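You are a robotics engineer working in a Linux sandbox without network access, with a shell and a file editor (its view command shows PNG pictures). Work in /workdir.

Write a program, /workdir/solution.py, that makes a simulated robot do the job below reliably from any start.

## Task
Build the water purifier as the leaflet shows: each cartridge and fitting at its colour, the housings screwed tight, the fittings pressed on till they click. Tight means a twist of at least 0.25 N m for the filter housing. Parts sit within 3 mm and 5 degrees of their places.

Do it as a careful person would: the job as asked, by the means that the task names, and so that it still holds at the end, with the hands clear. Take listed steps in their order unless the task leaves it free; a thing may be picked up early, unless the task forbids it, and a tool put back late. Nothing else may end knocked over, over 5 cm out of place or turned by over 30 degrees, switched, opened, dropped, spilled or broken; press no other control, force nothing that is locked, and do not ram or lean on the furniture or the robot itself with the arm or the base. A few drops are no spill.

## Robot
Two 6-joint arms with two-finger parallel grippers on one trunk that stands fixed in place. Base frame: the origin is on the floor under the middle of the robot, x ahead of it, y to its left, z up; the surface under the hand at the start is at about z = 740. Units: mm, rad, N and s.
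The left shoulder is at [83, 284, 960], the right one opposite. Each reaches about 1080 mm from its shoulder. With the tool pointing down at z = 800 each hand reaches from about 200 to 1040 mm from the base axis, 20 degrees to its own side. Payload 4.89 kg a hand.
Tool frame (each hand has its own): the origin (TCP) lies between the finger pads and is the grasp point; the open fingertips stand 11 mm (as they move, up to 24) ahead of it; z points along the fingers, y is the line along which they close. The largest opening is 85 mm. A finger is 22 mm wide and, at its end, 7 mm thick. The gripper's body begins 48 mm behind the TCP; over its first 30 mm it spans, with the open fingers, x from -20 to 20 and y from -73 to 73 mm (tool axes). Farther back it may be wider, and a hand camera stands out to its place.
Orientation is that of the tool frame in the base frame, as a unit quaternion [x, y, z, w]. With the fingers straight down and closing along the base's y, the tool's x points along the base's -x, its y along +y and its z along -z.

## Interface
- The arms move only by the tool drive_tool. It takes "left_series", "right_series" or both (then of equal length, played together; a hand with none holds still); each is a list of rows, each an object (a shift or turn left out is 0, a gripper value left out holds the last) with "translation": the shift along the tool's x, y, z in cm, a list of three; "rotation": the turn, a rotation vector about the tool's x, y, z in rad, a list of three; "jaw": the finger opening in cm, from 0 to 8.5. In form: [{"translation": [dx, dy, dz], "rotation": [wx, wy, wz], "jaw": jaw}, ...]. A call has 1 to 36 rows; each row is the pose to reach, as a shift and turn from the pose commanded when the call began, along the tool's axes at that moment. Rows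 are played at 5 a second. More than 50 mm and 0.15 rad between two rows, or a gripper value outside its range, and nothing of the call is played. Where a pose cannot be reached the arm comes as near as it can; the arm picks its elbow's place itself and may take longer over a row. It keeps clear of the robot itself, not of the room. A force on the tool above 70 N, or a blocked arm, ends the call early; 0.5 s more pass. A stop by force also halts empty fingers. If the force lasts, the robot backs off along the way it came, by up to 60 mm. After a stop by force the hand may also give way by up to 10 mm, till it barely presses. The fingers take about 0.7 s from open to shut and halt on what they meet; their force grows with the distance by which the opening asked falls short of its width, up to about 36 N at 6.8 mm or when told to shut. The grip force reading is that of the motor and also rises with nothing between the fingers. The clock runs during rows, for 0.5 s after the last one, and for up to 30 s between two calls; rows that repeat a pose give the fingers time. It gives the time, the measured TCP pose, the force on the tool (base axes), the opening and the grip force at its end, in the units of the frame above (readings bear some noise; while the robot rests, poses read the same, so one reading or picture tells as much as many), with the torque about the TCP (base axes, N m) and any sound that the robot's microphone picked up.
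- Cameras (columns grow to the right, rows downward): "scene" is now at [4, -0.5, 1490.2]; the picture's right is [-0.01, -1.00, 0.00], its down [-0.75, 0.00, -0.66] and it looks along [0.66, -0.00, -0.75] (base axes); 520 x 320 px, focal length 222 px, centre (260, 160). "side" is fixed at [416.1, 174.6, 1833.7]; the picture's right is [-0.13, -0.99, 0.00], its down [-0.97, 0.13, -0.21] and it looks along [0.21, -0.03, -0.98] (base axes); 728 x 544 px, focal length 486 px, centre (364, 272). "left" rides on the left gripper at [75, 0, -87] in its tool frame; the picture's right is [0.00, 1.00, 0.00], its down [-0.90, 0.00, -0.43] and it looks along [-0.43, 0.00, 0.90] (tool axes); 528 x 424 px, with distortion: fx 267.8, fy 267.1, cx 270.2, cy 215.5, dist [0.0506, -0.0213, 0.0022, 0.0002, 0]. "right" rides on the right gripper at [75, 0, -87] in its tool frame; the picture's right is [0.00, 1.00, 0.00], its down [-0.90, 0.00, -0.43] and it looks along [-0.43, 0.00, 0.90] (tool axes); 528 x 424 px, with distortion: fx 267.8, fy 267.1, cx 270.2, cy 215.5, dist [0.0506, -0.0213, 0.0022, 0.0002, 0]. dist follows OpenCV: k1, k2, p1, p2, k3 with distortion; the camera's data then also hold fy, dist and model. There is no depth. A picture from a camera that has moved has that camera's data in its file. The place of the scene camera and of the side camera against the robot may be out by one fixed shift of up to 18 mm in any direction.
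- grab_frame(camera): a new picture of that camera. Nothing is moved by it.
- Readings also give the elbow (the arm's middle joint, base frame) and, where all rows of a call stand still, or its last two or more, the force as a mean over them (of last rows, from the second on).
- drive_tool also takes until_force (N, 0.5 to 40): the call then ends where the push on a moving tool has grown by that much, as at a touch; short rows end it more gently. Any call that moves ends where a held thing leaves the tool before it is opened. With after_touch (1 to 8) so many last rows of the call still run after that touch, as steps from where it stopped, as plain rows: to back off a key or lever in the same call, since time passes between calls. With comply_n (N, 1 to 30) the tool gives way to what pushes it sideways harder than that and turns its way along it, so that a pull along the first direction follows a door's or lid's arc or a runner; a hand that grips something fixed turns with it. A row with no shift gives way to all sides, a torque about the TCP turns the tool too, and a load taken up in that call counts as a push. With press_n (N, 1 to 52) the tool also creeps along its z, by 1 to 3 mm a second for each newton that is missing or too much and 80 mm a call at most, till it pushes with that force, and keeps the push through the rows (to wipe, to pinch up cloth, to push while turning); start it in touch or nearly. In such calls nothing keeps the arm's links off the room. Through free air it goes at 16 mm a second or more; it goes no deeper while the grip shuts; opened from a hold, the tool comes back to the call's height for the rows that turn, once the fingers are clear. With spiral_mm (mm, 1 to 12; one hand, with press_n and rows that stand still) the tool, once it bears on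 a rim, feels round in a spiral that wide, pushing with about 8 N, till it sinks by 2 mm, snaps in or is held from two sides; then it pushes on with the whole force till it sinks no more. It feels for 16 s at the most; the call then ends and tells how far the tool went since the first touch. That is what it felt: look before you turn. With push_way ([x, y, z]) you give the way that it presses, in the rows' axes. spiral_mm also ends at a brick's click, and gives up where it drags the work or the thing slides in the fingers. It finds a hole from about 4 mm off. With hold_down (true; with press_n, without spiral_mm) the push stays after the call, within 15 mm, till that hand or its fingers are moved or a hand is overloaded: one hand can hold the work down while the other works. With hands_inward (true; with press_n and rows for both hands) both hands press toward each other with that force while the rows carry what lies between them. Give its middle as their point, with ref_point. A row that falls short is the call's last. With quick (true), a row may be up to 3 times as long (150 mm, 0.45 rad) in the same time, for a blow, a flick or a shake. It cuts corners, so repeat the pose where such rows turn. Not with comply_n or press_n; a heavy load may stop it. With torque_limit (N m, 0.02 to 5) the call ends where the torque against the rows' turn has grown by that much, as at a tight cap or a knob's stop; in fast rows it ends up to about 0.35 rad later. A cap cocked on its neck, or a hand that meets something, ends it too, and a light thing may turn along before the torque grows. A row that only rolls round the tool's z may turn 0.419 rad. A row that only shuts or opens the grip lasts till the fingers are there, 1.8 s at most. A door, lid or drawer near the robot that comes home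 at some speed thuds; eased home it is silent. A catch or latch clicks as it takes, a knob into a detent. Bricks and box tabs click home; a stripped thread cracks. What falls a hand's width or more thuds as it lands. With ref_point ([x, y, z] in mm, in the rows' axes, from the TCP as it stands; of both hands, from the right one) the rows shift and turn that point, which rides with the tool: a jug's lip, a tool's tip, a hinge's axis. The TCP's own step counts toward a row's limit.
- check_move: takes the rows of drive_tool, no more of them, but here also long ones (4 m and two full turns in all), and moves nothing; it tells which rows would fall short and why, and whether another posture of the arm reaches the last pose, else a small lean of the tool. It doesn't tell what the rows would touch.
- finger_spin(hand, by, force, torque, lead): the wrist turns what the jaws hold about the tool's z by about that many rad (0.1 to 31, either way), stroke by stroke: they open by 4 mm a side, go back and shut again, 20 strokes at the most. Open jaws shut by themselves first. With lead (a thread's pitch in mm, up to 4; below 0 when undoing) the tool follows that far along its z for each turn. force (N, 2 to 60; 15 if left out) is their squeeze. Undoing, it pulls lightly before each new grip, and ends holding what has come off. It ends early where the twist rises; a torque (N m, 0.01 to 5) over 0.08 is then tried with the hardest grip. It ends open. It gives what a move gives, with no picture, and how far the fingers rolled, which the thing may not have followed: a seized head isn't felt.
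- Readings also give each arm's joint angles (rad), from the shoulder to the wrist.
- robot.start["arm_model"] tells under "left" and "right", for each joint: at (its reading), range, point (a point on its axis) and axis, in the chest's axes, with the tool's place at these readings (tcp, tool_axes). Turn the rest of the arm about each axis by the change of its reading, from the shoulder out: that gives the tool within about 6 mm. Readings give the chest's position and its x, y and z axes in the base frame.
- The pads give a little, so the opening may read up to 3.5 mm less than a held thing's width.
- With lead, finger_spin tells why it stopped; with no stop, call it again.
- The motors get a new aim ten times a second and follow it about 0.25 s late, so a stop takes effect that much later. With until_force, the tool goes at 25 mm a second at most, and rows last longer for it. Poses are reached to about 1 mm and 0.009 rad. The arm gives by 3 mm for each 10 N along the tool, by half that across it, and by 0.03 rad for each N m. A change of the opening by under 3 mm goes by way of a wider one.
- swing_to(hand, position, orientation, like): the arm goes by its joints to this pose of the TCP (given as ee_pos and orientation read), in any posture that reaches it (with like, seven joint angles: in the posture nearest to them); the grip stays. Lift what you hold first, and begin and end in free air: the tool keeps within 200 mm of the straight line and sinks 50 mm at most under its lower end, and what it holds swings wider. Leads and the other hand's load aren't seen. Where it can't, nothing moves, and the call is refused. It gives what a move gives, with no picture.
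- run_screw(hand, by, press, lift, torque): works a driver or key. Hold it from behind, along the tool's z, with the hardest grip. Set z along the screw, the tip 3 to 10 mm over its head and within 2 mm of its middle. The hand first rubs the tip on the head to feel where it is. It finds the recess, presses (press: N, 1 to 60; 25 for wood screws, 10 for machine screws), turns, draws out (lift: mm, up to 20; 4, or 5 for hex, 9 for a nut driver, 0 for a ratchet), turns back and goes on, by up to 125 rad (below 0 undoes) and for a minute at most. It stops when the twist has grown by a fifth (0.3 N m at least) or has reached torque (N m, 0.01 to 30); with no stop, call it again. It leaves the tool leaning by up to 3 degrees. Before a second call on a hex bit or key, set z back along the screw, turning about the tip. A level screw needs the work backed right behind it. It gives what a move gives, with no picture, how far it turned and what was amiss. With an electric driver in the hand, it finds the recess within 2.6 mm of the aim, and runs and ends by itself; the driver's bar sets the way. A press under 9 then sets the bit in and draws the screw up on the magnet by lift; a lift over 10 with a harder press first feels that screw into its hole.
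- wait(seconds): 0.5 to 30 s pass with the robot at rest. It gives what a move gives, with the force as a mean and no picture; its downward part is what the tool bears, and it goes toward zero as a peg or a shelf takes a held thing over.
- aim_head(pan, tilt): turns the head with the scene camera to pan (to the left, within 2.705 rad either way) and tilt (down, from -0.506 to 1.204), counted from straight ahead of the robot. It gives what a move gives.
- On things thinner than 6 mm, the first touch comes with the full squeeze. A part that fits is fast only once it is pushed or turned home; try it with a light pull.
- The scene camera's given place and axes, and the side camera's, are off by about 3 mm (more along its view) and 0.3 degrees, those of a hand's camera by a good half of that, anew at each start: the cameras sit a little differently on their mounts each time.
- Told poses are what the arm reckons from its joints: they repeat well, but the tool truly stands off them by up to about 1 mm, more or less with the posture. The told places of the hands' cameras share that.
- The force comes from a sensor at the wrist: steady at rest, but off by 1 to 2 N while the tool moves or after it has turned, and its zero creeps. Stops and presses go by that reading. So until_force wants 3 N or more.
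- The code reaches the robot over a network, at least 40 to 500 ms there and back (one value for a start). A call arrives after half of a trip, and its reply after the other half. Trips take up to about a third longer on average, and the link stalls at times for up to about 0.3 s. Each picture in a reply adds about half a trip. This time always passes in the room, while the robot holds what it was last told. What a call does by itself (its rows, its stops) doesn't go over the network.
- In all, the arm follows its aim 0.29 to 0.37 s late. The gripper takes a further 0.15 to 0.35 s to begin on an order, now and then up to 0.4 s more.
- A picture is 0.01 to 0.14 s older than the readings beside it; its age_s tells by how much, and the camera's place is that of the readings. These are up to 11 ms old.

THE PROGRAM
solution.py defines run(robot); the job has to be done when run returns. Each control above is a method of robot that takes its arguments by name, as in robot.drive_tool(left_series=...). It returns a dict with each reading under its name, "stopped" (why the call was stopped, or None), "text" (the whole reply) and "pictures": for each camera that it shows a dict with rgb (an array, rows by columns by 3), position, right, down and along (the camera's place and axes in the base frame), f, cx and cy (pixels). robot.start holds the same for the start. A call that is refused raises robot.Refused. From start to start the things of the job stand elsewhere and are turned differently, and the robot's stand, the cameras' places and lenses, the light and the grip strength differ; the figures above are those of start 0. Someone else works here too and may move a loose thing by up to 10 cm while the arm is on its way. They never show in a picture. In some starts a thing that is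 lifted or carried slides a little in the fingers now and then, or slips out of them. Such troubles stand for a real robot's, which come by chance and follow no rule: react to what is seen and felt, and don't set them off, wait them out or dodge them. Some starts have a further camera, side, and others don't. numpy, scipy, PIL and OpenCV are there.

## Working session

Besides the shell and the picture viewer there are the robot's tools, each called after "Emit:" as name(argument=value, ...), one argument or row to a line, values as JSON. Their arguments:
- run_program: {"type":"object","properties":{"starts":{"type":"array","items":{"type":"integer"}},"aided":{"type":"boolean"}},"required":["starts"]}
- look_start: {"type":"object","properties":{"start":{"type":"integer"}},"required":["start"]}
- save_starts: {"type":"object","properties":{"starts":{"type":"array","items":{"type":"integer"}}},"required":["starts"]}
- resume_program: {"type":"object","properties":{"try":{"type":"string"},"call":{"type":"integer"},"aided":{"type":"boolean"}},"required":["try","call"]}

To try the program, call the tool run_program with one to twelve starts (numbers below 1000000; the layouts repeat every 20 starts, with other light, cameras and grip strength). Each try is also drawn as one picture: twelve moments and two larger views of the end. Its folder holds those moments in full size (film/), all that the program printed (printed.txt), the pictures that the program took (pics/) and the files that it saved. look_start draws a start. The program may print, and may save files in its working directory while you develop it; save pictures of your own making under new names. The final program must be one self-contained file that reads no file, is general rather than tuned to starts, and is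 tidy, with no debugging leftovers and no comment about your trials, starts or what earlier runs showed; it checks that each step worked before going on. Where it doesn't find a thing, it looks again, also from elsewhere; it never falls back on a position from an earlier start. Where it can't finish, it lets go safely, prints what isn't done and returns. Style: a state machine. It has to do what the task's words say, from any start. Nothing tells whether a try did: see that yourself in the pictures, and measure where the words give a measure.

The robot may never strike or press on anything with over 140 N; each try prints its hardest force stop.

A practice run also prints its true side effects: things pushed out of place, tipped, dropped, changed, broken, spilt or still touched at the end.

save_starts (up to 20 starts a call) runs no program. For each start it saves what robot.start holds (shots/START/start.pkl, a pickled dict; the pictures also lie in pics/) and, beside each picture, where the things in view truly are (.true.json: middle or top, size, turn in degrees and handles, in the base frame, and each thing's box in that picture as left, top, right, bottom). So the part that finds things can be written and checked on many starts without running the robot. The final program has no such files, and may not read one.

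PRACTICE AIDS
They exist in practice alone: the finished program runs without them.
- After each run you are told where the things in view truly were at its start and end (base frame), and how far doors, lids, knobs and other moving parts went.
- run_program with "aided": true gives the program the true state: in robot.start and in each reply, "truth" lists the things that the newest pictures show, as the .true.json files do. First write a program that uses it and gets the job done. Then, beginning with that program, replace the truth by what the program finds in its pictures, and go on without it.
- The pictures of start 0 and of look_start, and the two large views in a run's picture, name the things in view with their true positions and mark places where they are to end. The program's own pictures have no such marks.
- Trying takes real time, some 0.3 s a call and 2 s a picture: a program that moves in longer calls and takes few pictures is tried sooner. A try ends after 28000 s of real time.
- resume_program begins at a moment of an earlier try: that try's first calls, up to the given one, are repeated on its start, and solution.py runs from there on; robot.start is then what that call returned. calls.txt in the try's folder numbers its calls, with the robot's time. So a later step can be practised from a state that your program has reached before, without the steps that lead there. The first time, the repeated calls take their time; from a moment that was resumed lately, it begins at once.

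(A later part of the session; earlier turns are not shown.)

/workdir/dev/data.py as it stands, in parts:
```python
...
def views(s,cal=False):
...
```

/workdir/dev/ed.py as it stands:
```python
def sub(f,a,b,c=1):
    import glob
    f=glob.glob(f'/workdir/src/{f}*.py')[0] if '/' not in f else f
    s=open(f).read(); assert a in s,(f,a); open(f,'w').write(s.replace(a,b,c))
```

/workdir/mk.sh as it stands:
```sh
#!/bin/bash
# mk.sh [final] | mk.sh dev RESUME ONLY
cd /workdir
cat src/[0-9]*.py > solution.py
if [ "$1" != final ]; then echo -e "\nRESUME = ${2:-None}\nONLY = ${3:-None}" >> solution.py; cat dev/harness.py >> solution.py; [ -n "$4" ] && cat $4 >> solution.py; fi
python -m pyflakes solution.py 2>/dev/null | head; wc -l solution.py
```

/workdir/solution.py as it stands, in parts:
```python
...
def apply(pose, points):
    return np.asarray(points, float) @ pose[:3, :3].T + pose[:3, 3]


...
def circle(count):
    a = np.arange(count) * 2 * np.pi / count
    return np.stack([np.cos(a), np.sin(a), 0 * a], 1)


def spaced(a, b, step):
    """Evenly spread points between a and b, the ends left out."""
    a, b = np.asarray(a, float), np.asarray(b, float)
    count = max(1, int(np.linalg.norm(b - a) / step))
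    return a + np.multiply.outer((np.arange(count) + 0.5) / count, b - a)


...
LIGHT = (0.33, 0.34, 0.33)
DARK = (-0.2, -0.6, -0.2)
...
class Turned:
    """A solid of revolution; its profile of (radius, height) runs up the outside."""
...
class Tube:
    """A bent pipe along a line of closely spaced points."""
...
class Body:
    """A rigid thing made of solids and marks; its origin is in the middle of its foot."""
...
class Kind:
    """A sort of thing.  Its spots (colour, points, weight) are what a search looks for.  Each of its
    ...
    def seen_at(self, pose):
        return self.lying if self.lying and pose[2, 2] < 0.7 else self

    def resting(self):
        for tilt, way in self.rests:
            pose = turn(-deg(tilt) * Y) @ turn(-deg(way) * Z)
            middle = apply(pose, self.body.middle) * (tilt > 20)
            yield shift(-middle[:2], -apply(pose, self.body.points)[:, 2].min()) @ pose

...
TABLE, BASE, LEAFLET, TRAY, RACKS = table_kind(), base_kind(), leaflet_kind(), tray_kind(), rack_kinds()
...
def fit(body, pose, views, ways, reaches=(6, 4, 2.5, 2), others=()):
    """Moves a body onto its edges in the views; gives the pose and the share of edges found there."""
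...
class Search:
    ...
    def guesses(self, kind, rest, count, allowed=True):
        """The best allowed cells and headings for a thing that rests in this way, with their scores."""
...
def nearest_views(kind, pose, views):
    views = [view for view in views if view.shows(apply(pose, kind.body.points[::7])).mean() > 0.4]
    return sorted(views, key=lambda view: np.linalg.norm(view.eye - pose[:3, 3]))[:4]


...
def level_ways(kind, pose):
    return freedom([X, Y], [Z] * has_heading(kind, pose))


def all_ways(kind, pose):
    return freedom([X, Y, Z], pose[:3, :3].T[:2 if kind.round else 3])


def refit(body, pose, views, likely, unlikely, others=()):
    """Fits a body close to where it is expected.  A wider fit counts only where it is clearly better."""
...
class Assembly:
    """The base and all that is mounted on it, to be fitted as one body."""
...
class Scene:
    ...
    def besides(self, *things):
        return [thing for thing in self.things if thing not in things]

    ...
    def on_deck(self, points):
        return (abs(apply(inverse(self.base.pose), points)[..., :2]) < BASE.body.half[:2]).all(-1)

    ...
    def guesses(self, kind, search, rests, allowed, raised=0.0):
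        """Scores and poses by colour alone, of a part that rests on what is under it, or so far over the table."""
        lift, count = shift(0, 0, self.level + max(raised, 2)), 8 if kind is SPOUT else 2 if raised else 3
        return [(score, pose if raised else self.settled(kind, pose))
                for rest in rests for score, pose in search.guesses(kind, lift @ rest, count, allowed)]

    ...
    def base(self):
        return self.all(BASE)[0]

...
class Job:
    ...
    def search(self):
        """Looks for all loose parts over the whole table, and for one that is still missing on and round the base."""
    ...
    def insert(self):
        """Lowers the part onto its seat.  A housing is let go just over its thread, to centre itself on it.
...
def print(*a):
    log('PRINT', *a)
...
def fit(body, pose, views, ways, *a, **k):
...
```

```bash
cd /workdir; cat src/50_plan.py; awk 'length>120{print FILENAME": "FNR": "length}' src/*.py; python -m pyflakes --version; python -m pycodestyle --version
```

```text
# ------------------------------------------------------------------ planning

ROOMY = 12.0
TIGHT = 2.0
LIFT = 35.0


@dataclass(eq=False)
class Hold:
    """A way to hold a part: the tool's pose in the part's frame, and how far it backs off to be clear.
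    Holds of one family differ only in their heading.  A makeshift hold serves only to move a part aside."""
    width: float
    pose: np.ndarray
    cost: float
    family: int
    makeshift: bool = False
    back: float = 0.0

    @property
    def opening(self):
        return self.width + (6 if self.makeshift else 12)

    def backed(self, tool, share=1.0):
        return tool @ shift(0, 0, -share * self.back)

    def turning(self, angle, lead=0.0):
        """The tool's move, in its own frame, that screws the part down by an angle."""
        return inverse(self.pose) @ shift(0, 0, -lead * angle / (2 * np.pi)) @ turn(-angle * Z) @ self.pose


def clear_holds(body, holds, gap):
    """Those of the holds in which the hand clears the part itself."""
    for hold in holds:
        hold.back = tip_ahead(hold.width) - apply(inverse(hold.pose), body.points)[:, 2].min() + 22
        way = np.array([hold.backed(hold.pose, share) for share in np.linspace(0, 1, 8)])
        balls = carried(way, hand_balls(hold.opening))
        if (body.distance(balls[..., :3]) - balls[..., 3]).min() > gap:
            yield hold


@functools.lru_cache(None)
def proper_holds(kind):
    holds, tilts = [], {way * tilt for way in (-1, 1) for tilt in (0, 10, 20, 30, 45, 60, 90, 120, 135, 150, 180)}
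    for family, (grip, tilt) in enumerate(itertools.product(kind.grips, sorted(tilts))):
        leaning = turn(deg(tilt) * Y) @ FINGERS_DOWN @ shift(0, 0, grip.beyond - tip_ahead(grip.width))
        holds += [Hold(grip.width, shift(grip.point) @ turn(deg(angle) * Z) @ leaning, grip.cost, family)
                  for angle in grip.headings]
    return list(clear_holds(kind.body, holds, 4))


def makeshift_holds(thing):
    """Pinches from above with the fingertips, across any of a part's solids and at any heading."""
    body, across, holds = thing.kind.body, np.arange(-40, 41), []
    between = np.array([[(x, y, z) for y in across] for x in (-11, -5, 0, 5, 11) for z in (0, -6, -14)])
    cores = np.vstack([solid.core for solid in body.solids])
    for point, angle, tilt in itertools.product(cores, range(0, 360, 15), (-25, 0, 25)):
        pose = placed(inverse(thing.pose) @ turn(deg(angle) * Z) @ turn(deg(tilt) * Y) @ FINGERS_DOWN, point)
        air = across[body.distance(apply(pose, between)).min(0) > 0]
        low, high = air[air < 0].max(initial=-WIDEST), air[air > 0].min(initial=WIDEST)
        width = float(high - low - 1)
        if width < 70:
            pose = pose @ shift(0, (low + high) / 2, 1 - tip_ahead(width))
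            holds.append(Hold(width, pose, width / 5 + np.linalg.norm(point - body.middle) / 20, len(holds), True))
    return list(clear_holds(body, holds, 1.5))


@dataclass
class Options:
    """What it costs each hand, by each of the holds, to take or leave a thing somewhere."""
    holds: list
    costs: np.ndarray


@dataclass
class Plan:
    """A hand takes a thing by a hold and brings it to a goal, which is its seat or a free spot."""
    cost: float
    hand: "Hand"
    thing: Thing
    hold: Hold
    goal: np.ndarray
    mounts: bool = True

    @property
    def grasp(self):
        return self.thing.pose @ self.hold.pose


def cheapest(plans):
    return min((plan for plan in plans if plan and np.isfinite(plan.cost)), key=lambda plan: plan.cost, default=None)


class Planner:
    """Chooses holds, spots and ways that keep a hand clear of the scene and of the other hand.
    It shuns the tool poses at which something went wrong, the more so for the hand to which it happened."""

    def __init__(self, scene, hands):
        self.scene, self.hands = scene, hands
        self.shunned = []

    def room(self, hand, tools, of_hand, skip, enough):
        """How far the hand stays from everything at each pose, counted up to `enough`."""
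        balls = hand.arm.balls(tools, of_hand)
        points, radii = balls[..., :3], balls[..., 3]
        low, high = points.reshape(-1, 3).min(0), points.reshape(-1, 3).max(0)
        gaps = np.minimum(radii + enough, self.scene.from_wall(points))
        for thing in self.scene.besides(skip):
            if np.linalg.norm(thing.middle - thing.middle.clip(low, high)) < thing.kind.body.extent + 60 + enough:
                level = points[..., 2] - radii - enough < thing.top
                gaps[level] = thing.distance(points[level], gaps[level])
        for other in self.hands:
            if other is not hand:
                gaps = np.minimum(gaps, other.distance_when_parked(points))
        grounded = points[..., 2] - 1.15 * radii - self.scene.level < TRAY_FLOOR
        grounded[grounded] = (points[..., 2] - 1.15 * radii)[grounded] < self.scene.floor(points[grounded])
        return np.where(grounded, 0, gaps - radii).min(-1)

    def lift(self, thing, pose):
        """How far a thing moves straight up from a pose; a housing on the base has to clear its cartridge."""
        return HOUSING.body.height if thing.kind is HOUSING and self.scene.on_deck(pose[:3, 3]) else LIFT

    def options(self, thing, pose, holds):
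        """The options to take or leave the thing at a pose."""
        tools, rise = pose @ np.array([hold.pose for hold in holds]), self.lift(thing, pose)
        lean = np.degrees(np.arccos(np.clip(-tools[:, 2, 2], -1, 1)))
        moves = [-share * np.array([[hold.back] for hold in holds]) * tools[:, :3, 2] for share in (0, 0.3, 0.6, 1)]
        sweeps = np.repeat(tools[:, None], 6, 1)
        sweeps[..., :3, 3] += np.stack(np.broadcast_arrays(*moves, rise / 2 * Z, rise * Z), 1)
        costs = np.array([hand.arm.strain(sweeps).max(1) for hand in self.hands])
        costs += lean / 12 + 2 * ramp(lean, 45, 62) + [hold.cost for hold in holds]
        for hand, other in self.shunned:
            near = np.linalg.norm(tools[:, :3, 3] - other[:3, 3], axis=1) < 25
            costs += 3 * near * ramp((tools[:, :3, :3] * other[:3, :3]).sum((1, 2)), 2.5, 3)
            costs[self.hands.index(hand)] += 2 * near
        costs[:, (lean > 62) | (abs(tools[:, 2, 1]) > 0.25)] = np.inf
        openings = np.array([hold.opening for hold in holds])
        for (k, hand), opening in itertools.product(enumerate(self.hands), set(openings)):
            fair = np.isfinite(costs[k]) & (openings == opening)
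            if fair.any():
                room = self.room(hand, sweeps[fair], hand_balls(opening), thing, ROOMY).min(1)
                least = 0.1 if holds[0].makeshift else TIGHT
                costs[k, fair] += np.where(room > least, 4 * ramp(room, ROOMY, least) ** 2, np.inf)
        return Options(holds, costs)

    def pairing(self, thing, taking, goal, leaving, mounts=True):
        """The best plan by the options to take the thing and to leave it at the goal."""
        holds = taking.holds
        poses, families = np.array([hold.pose for hold in holds]), np.array([hold.family for hold in holds])
        any_heading = thing.kind.round and not (mounts and thing.kind.keyed)
        first, second = np.nonzero(families[:, None] == families if any_heading else np.eye(len(holds)))
        plans = []
        for k, hand in enumerate(self.hands):
            now, then, last = (hand.arm.roll(tools) for tools in (hand.tool, thing.pose @ poses, goal @ poses))
            costs = taking.costs[k, first] + leaving.costs[k, second] + 0.3 * hand.parked
            costs += 0.15 * (abs(then[first] - now) + abs(last[second] - then[first]))
            hold, seated = holds[first[costs.argmin()]], holds[second[costs.argmin()]]
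            plans.append(Plan(costs.min(), hand, thing, hold, goal @ seated.pose @ inverse(hold.pose), mounts))
        return cheapest(plans)

    def free_spots(self, thing, near, count):
        """Places on the bare table with room round them, the handiest first."""
        points = np.mgrid[400:900:12, -500:500:12, self.scene.level:self.scene.level + 1].reshape(3, -1).T
        room = np.minimum(self.scene.margin(points) - 15, 90) * ~self.scene.on_tray(points, 0)
        for other in self.scene.besides(thing):
            room = other.distance(points + 10 * Z, room)
        costs = np.linalg.norm(points - near, axis=1) - 4 * room
        costs[room < thing.kind.body.half[:2].max() + 12] = np.inf
        spots = []
        while len(spots) < count and np.isfinite(costs.min()):
            spots.append(points[costs.argmin()])
            costs[np.linalg.norm(points - spots[-1], axis=1) < 90] = np.inf
        return spots

    def stopovers(self, thing, taking, spots, rest):
        """Plans that leave the thing at one of the spots, resting in the given way.  A spout stands only on its peg."""
        pegged = thing.kind is SPOUT and rest[2, 2] > 0.95
        spots = [self.scene.spout_peg] if pegged else spots
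        angles = range(0, 360, 45 if has_heading(thing.kind, rest) else 360)
        for spot, angle in itertools.product(spots, angles) if np.isfinite(taking.costs.min()) else ():
            goal = shift(spot) @ turn(deg(angle) * Z) @ rest
            points = apply(goal, thing.kind.body.points)
            if pegged or min(other.distance(points, 10).min() for other in self.scene.besides(thing)) > 8:
                plan = self.pairing(thing, taking, goal, self.options(thing, goal, taking.holds), mounts=False)
                if plan:
                    yield replace(plan, cost=plan.cost + 4)

    def mounting(self, things, seat):
        """The best next move that brings one of the things to the seat, or nearer to it.  A part may first
        have to be stood up, before that laid on its side, or turned where it lies."""
        kind, holds = things[0].kind, proper_holds(things[0].kind)
        leaving = self.options(things[0], seat, holds)
        takings = {thing: self.options(thing, thing.pose, holds) for thing in things}
        standing, *tipped = kind.resting()

        def direct(thing, taking):
            heading_unsure = kind.keyed and not thing.upright
            return None if heading_unsure else self.pairing(thing, taking, seat, leaving)

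        def stood_up(thing, taking):
            spot = np.append(thing.middle[:2], self.scene.level)
            return cheapest([direct(thing, taking), *self.stopovers(thing, taking, [spot], standing)])

        def detours(thing, taking, rest, sequel):
            spots, pose = self.free_spots(thing, (thing.middle + seat[:3, 3]) / 2, 5), thing.pose
            for plan in self.stopovers(thing, taking, spots, rest):
                thing.pose = plan.goal
                onward = sequel(thing, self.options(thing, plan.goal, holds))
                thing.pose = pose
                yield onward and replace(plan, cost=plan.cost + onward.cost)

        def by_standing(thing):
            return detours(thing, takings[thing], standing, direct)

        def by_laying(thing):
            level = [rest for rest in tipped if abs(rest[2, 2]) < 0.1]
            return (plan for rest in level for plan in detours(thing, takings[thing], rest, stood_up))

        def by_turning(thing):
            return detours(thing, self.options(thing, thing.pose, makeshift_holds(thing)), thing.rest, stood_up)

        best = cheapest(direct(thing, takings[thing]) for thing in things)
        for dear, way in ((9, by_standing), (22, by_laying), (np.inf, by_turning)):
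            if not best or best.cost > dear:
                best = cheapest([best, *(plan for thing in things for plan in way(thing))])
        return best or self.clearing(things)

    def removal(self, thing):
        """A plan that takes a part to a free spot: standing if it can, else as it lies."""
        def by(holds, rest):
            return cheapest(self.stopovers(thing, self.options(thing, thing.pose, holds), spots, rest))

        spots = self.free_spots(thing, thing.middle, 3)
        return by(proper_holds(thing.kind), next(thing.kind.resting())) or by(makeshift_holds(thing), thing.rest)

    def clearing(self, things):
        """A plan that takes one of the things out of a cramped place, or else a loose part that is in the way."""
        def gap(other):
            return min(other.distance(thing.middle[None], 100)[0] * (other is not thing) for thing in things)

        loose = [other for kind in KIT for other in self.scene.loose(kind) if gap(other) < 90]
        return next(filter(None, map(self.removal, sorted(loose, key=gap))), None)

    def still_clear(self, plan):
        tools = np.array([shift(0, 0, 1) @ plan.grasp])
        return self.room(plan.hand, tools, hand_balls(plan.hold.opening), plan.thing, ROOMY)[0] > 0

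    def viewpoint(self, plan):
        """A clear pose above the grasp, and beside it if there is room, that shows the part from a second angle."""
        hand, opening, before = plan.hand, plan.hold.opening, plan.hold.backed(plan.grasp)
        rise = max(self.scene.level + 180 - before[2, 3], 40)
        raised = (shift(0, 0, rise) @ before, before @ shift(0, 0, -rise), before)
        tools = np.array([hand.arm.within_reach(tool @ shift(0, side, 0)) for tool in raised for side in (45, -45, 0)])
        seen = np.array([self.scene.in_sight(plan.thing, hand.outlook(tool, opening)) for tool in tools])
        return tools[(self.room(hand, tools, hand_balls(opening), None, 25) + 20 * seen.clip(0, 0.8)).round().argmax()]

    def spin(self, hand, tool, hold, thing):
        """The longest range of the last joint through which the hand can turn round the thing."""
        rolls = np.linspace(-2.9, 2.9, 59)
        tools = np.array([tool @ hold.turning(angle) for angle in hand.arm.roll(tool) - rolls])
        room = self.room(hand, tools, hand_balls(hold.opening), thing, ROOMY)
        clear = np.isfinite(hand.arm.strain(tools) + hand.arm.strain(hold.backed(tools))) & (room > TIGHT)
        runs = [[roll for roll, _ in run] for free, run in itertools.groupby(zip(rolls, clear), lambda e: e[1]) if free]
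        longest = max(runs, key=len, default=[0])
        return longest[0], longest[-1]

    def screwing(self, thing, seat):
        """A plan that takes a seated housing at the start of the longest stroke; a far one with a leaning hand."""
        steep = {hold.family: hold for hold in proper_holds(thing.kind) if hold.pose[2, 2] < -0.9}
        plans = []
        for hand, hold in itertools.product(self.hands, steep.values()):
            low, high = self.spin(hand, seat @ hold.pose, hold, thing)
            start = seat @ hold.pose @ hold.turning(hand.arm.roll(seat @ hold.pose) - high)
            cost = hand.arm.strain(hold.backed(start)) + 0.5 * hand.parked + 100 * (1 + hold.pose[2, 2]) + low - high
            plans.append(Plan(cost if high - low > 0.6 else np.inf, hand, thing, hold, start @ inverse(hold.pose)))
        return cheapest(plans)

    def route(self, hand, goal, of_hand, skip, slope=0.0):
        """The corners of the shortest clear way to the goal: straight, or up, across and down again.
        Where it cannot rise or sink on the spot, it does so over a share of the way, the slope."""
        start, best, least = hand.tool, None, np.inf
        inward = slope * (goal - start)[:2, 3]
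        for level in np.arange(min(start[2, 3], goal[2, 3]), 1280, 30):
            raised = [hand.arm.within_reach(shift(way * inward, level - end[2, 3]) @ end)
                      for end, way in ((start, 1), (goal, -1)) if level > end[2, 3] + 5]
            corners = [start, *raised, goal]
            tools = np.array(sum((hand.arm.line(a, b, 10, 0.07) for a, b in zip(corners, corners[1:])), [start]))
            if len(tools) > least:
                break
            room = self.room(hand, tools, of_hand, skip, 25)
            passable = room[-1] > -2 and room.min() > min(TIGHT, room[0] - 1, room[-1] - 1)
            cost = len(tools) + (((25 - room) / 5) ** 2).sum() + 30 * np.isinf(hand.arm.strain(tools[2:-1])).sum()
            if passable and cost < least:
                best, least = corners[1:], cost
        return best if best or slope > 0.3 else self.route(hand, goal, of_hand, skip, slope + 0.2)
src/10_shapes.py: 39: 126
src/15_parts.py: 133: 121
src/15_parts.py: 198: 123
src/30_view.py: 192: 121
src/35_find.py: 103: 121
src/35_find.py: 109: 121
src/35_find.py: 124: 122
src/35_find.py: 278: 121
src/35_find.py: 352: 125
src/70_job.py: 154: 121
python3.13: No module named pyflakes
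python3.13: No module named pycodestyle
```

```bash
cd /workdir; grep -l Traceback runs/0{18,19,20,21,22,23,24,25,26}*/log.txt; cat dev/ed.py; cat > /tmp/e.py <<'EOF'
import sys; sys.path.insert(0,'/workdir/dev')
from ed import sub
sub('10','''        heights = spaced(self.low * Z, self.high * Z, 18)
        self.core = apply(frame, np.vstack([heights + (self.radius + self.bore) / 2 * out for out in circle(1 + 7 * hollow)]))
''','''        heights, wall = spaced(self.low * Z, self.high * Z, 18), (self.radius + self.bore) / 2
        self.core = apply(frame, np.vstack([heights + wall * out for out in circle(8 if hollow else 1)]))
''')
sub('15','''    body = Body([Turned([(24.7, 0), (28.7, 0), (29.75, 1.8), (28.7, 3.6), (24.7, 3.6), (23.7, 1.8)], DARK, hollow=True)])
''','''    cord = [(24.7, 0), (28.7, 0), (29.75, 1.8), (28.7, 3.6), (24.7, 3.6), (23.7, 1.8)]
    body = Body([Turned(cord, DARK, hollow=True)])
''')
sub('15','''    streak = Kind("glint", Body([Tube(line, 2.2, LIGHT), Tube(spaced(0 * Z, 33 * Z, 3), 4.5, LIGHT)]), [(glint, along, 1)])
    return Kind("spout", body, spots, rests, grips, least=0.4, round=False, keyed=True, lying=streak)
''','''    streak = Body([Tube(line, 2.2, LIGHT), Tube(spaced(0 * Z, 33 * Z, 3), 4.5, LIGHT)])
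    lying = Kind("lying spout", streak, [(glint, along, 1)])
    return Kind("spout", body, spots, rests, grips, least=0.4, round=False, keyed=True, lying=lying)
''')
sub('30','''    total = max((np.r_[offset, [0] * 7] for offset in np.mgrid[-8:9:2, -8:9:2, -5:6:5].reshape(3, -1).T), key=pads_found)
''','''    offsets = np.mgrid[-8:9:2, -8:9:2, -5:6:5].reshape(3, -1).T
    total = max((np.r_[offset, [0] * 7] for offset in offsets), key=pads_found)
''')
sub('30','''        apart = np.linalg.norm(chroma - mode, axis=1)
        alike = apart <= np.percentile(apart, share)
''','''        unlikeness = np.linalg.norm(chroma - mode, axis=1)
        alike = unlikeness <= np.percentile(unlikeness, share)
''')
sub('35','''    views = nearest_views(kind, pose, views)
    return fit(kind.seen_at(pose).body, pose, views, level_ways(kind, pose), (5, 3, 2), others) if views else (pose, 0.0)
''','''    views, body = nearest_views(kind, pose, views), kind.seen_at(pose).body
    return fit(body, pose, views, level_ways(kind, pose), (5, 3, 2), others) if views else (pose, 0.0)
''')
sub('35','''    views, reaches = nearest_views(kind, pose, views), (9, 9, 6, 4, 2.5, 2)
    return fit(kind.seen_at(pose).body, pose, views, all_ways(kind, pose), reaches, others) if views[1:] else (pose, 0.0)
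''','''    views, body = nearest_views(kind, pose, views), kind.seen_at(pose).body
    return fit(body, pose, views, all_ways(kind, pose), (9, 9, 6, 4, 2.5, 2), others) if views[1:] else (pose, 0.0)
''')
sub('35','''        wider = fit(body, best[0], views, ways, (9, 6, 4, 2.5, 2), others) if len(ways) and best[1] < 1 - margin else best
        best = wider if wider[1] > best[1] + margin else best
''','''        if len(ways) and best[1] < 1 - margin:
            wider = fit(body, best[0], views, ways, (9, 6, 4, 2.5, 2), others)
            best = wider if wider[1] > best[1] + margin else best
''')
sub('35','''        guesses = [self.guesses(kind, search, kind.resting(), self.on_deck(search.points), height) for height in heights]
''','''        guesses = [self.guesses(kind, search, kind.resting(), self.on_deck(search.points), z) for z in heights]
''')
sub('35','''        pose = self.base.pose
        pose, quality = refit(Assembly(pose, self.built), pose, views, level_ways(BASE, pose), (), self.besides(*self.built))
''','''        pose, built = self.base.pose, self.built
        pose, quality = refit(Assembly(pose, built), pose, views, level_ways(BASE, pose), (), self.besides(*built))
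''')
sub('70','''"""Lowers the part till it bears, at most so far past its goal, and feels for the way in where it stops short."""''',
'''"""Lowers the part till it bears, at most so far past its goal; feels for the way in where it stops short."""''')
EOF
python /tmp/e.py
for f in src/[0-9]*.py; do python - "$f" <<'EOF'
import sys
f=sys.argv[1]; s=open(f).read().strip('\n')
open(f,'w').write(('' if '00_' in f else '\n\n')+s+'\n')
EOF
done
cat > dev/lint.py <<'EOF'
import ast, re, sys, collections
src=open('/workdir/solution.py').read(); t=ast.parse(src)
loads=collections.Counter(); 
for n in ast.walk(t):
    if isinstance(n,ast.Name) and isinstance(n.ctx,ast.Load): loads[n.id]+=1
    if isinstance(n,ast.Attribute) and isinstance(n.ctx,ast.Load): loads[n.attr]+=1
states=set(re.findall(r'State\.([A-Z_]+)',src))
for n in ast.walk(t):
    if isinstance(n,(ast.FunctionDef,ast.ClassDef)) and not loads[n.name] and n.name.upper() not in states and n.name!='__init__': print('unused def',n.name,n.lineno)
    if isinstance(n,ast.Name) and isinstance(n.ctx,ast.Store) and not loads[n.id] and n.id!='_': print('unused name',n.id,n.lineno)
    if isinstance(n,ast.Attribute) and isinstance(n.ctx,ast.Store) and not loads[n.attr]: print('unused attr',n.attr,n.lineno)
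    if isinstance(n,(ast.Import,ast.ImportFrom)):
        for a in n.names:
            if not loads[a.asname or a.name]: print('unused import',a.name)
    if isinstance(n,ast.FunctionDef):
        l={m.id for m in ast.walk(n) if isinstance(m,ast.Name) and isinstance(m.ctx,ast.Load)}
        s={m.id for m in ast.walk(n) if isinstance(m,ast.Name) and isinstance(m.ctx,ast.Store)}|{a.arg for a in n.args.args}
        for x in s-l-{'_'}: print('unused local',x,'in',n.name,n.lineno)
import builtins, symtable
def und(tab,glob):
    for s in tab.get_symbols():
        if s.is_global() and s.is_referenced() and s.get_name() not in glob and not hasattr(builtins,s.get_name()): print('undefined',s.get_name(),tab.get_name())
    for c in tab.get_children(): und(c,glob)
top=symtable.symtable(src,'s','exec'); und(top,{s.get_name() for s in top.get_symbols() if s.is_assigned() or s.is_imported() or s.is_namespace()})
for i,l in enumerate(src.split('\n'),1):
    if len(l)>120: print('long',i)
    if l!=l.rstrip(): print('trailing',i)
print('triple blank' if '\n\n\n\n' in src else 'ok')
EOF
./mk.sh final; python dev/lint.py
```

```text
def sub(f,a,b,c=1):
    import glob
    f=glob.glob(f'/workdir/src/{f}*.py')[0] if '/' not in f else f
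    s=open(f).read(); assert a in s,(f,a); open(f,'w').write(s.replace(a,b,c))
2161 solution.py
unused local self in sample 723
undefined self top
ok
```

```bash
cd /workdir; python - <<'EOF'
import sys; sys.path.insert(0,'/workdir/dev')
from ed import sub
sub('30','''    def sample(self, image, pixels):''','''    @staticmethod
    def sample(image, pixels):''')
EOF
./mk.sh final; python dev/lint.py; ./mk.sh dev
```

```text
2162 solution.py
undefined self top
ok
2274 solution.py
```

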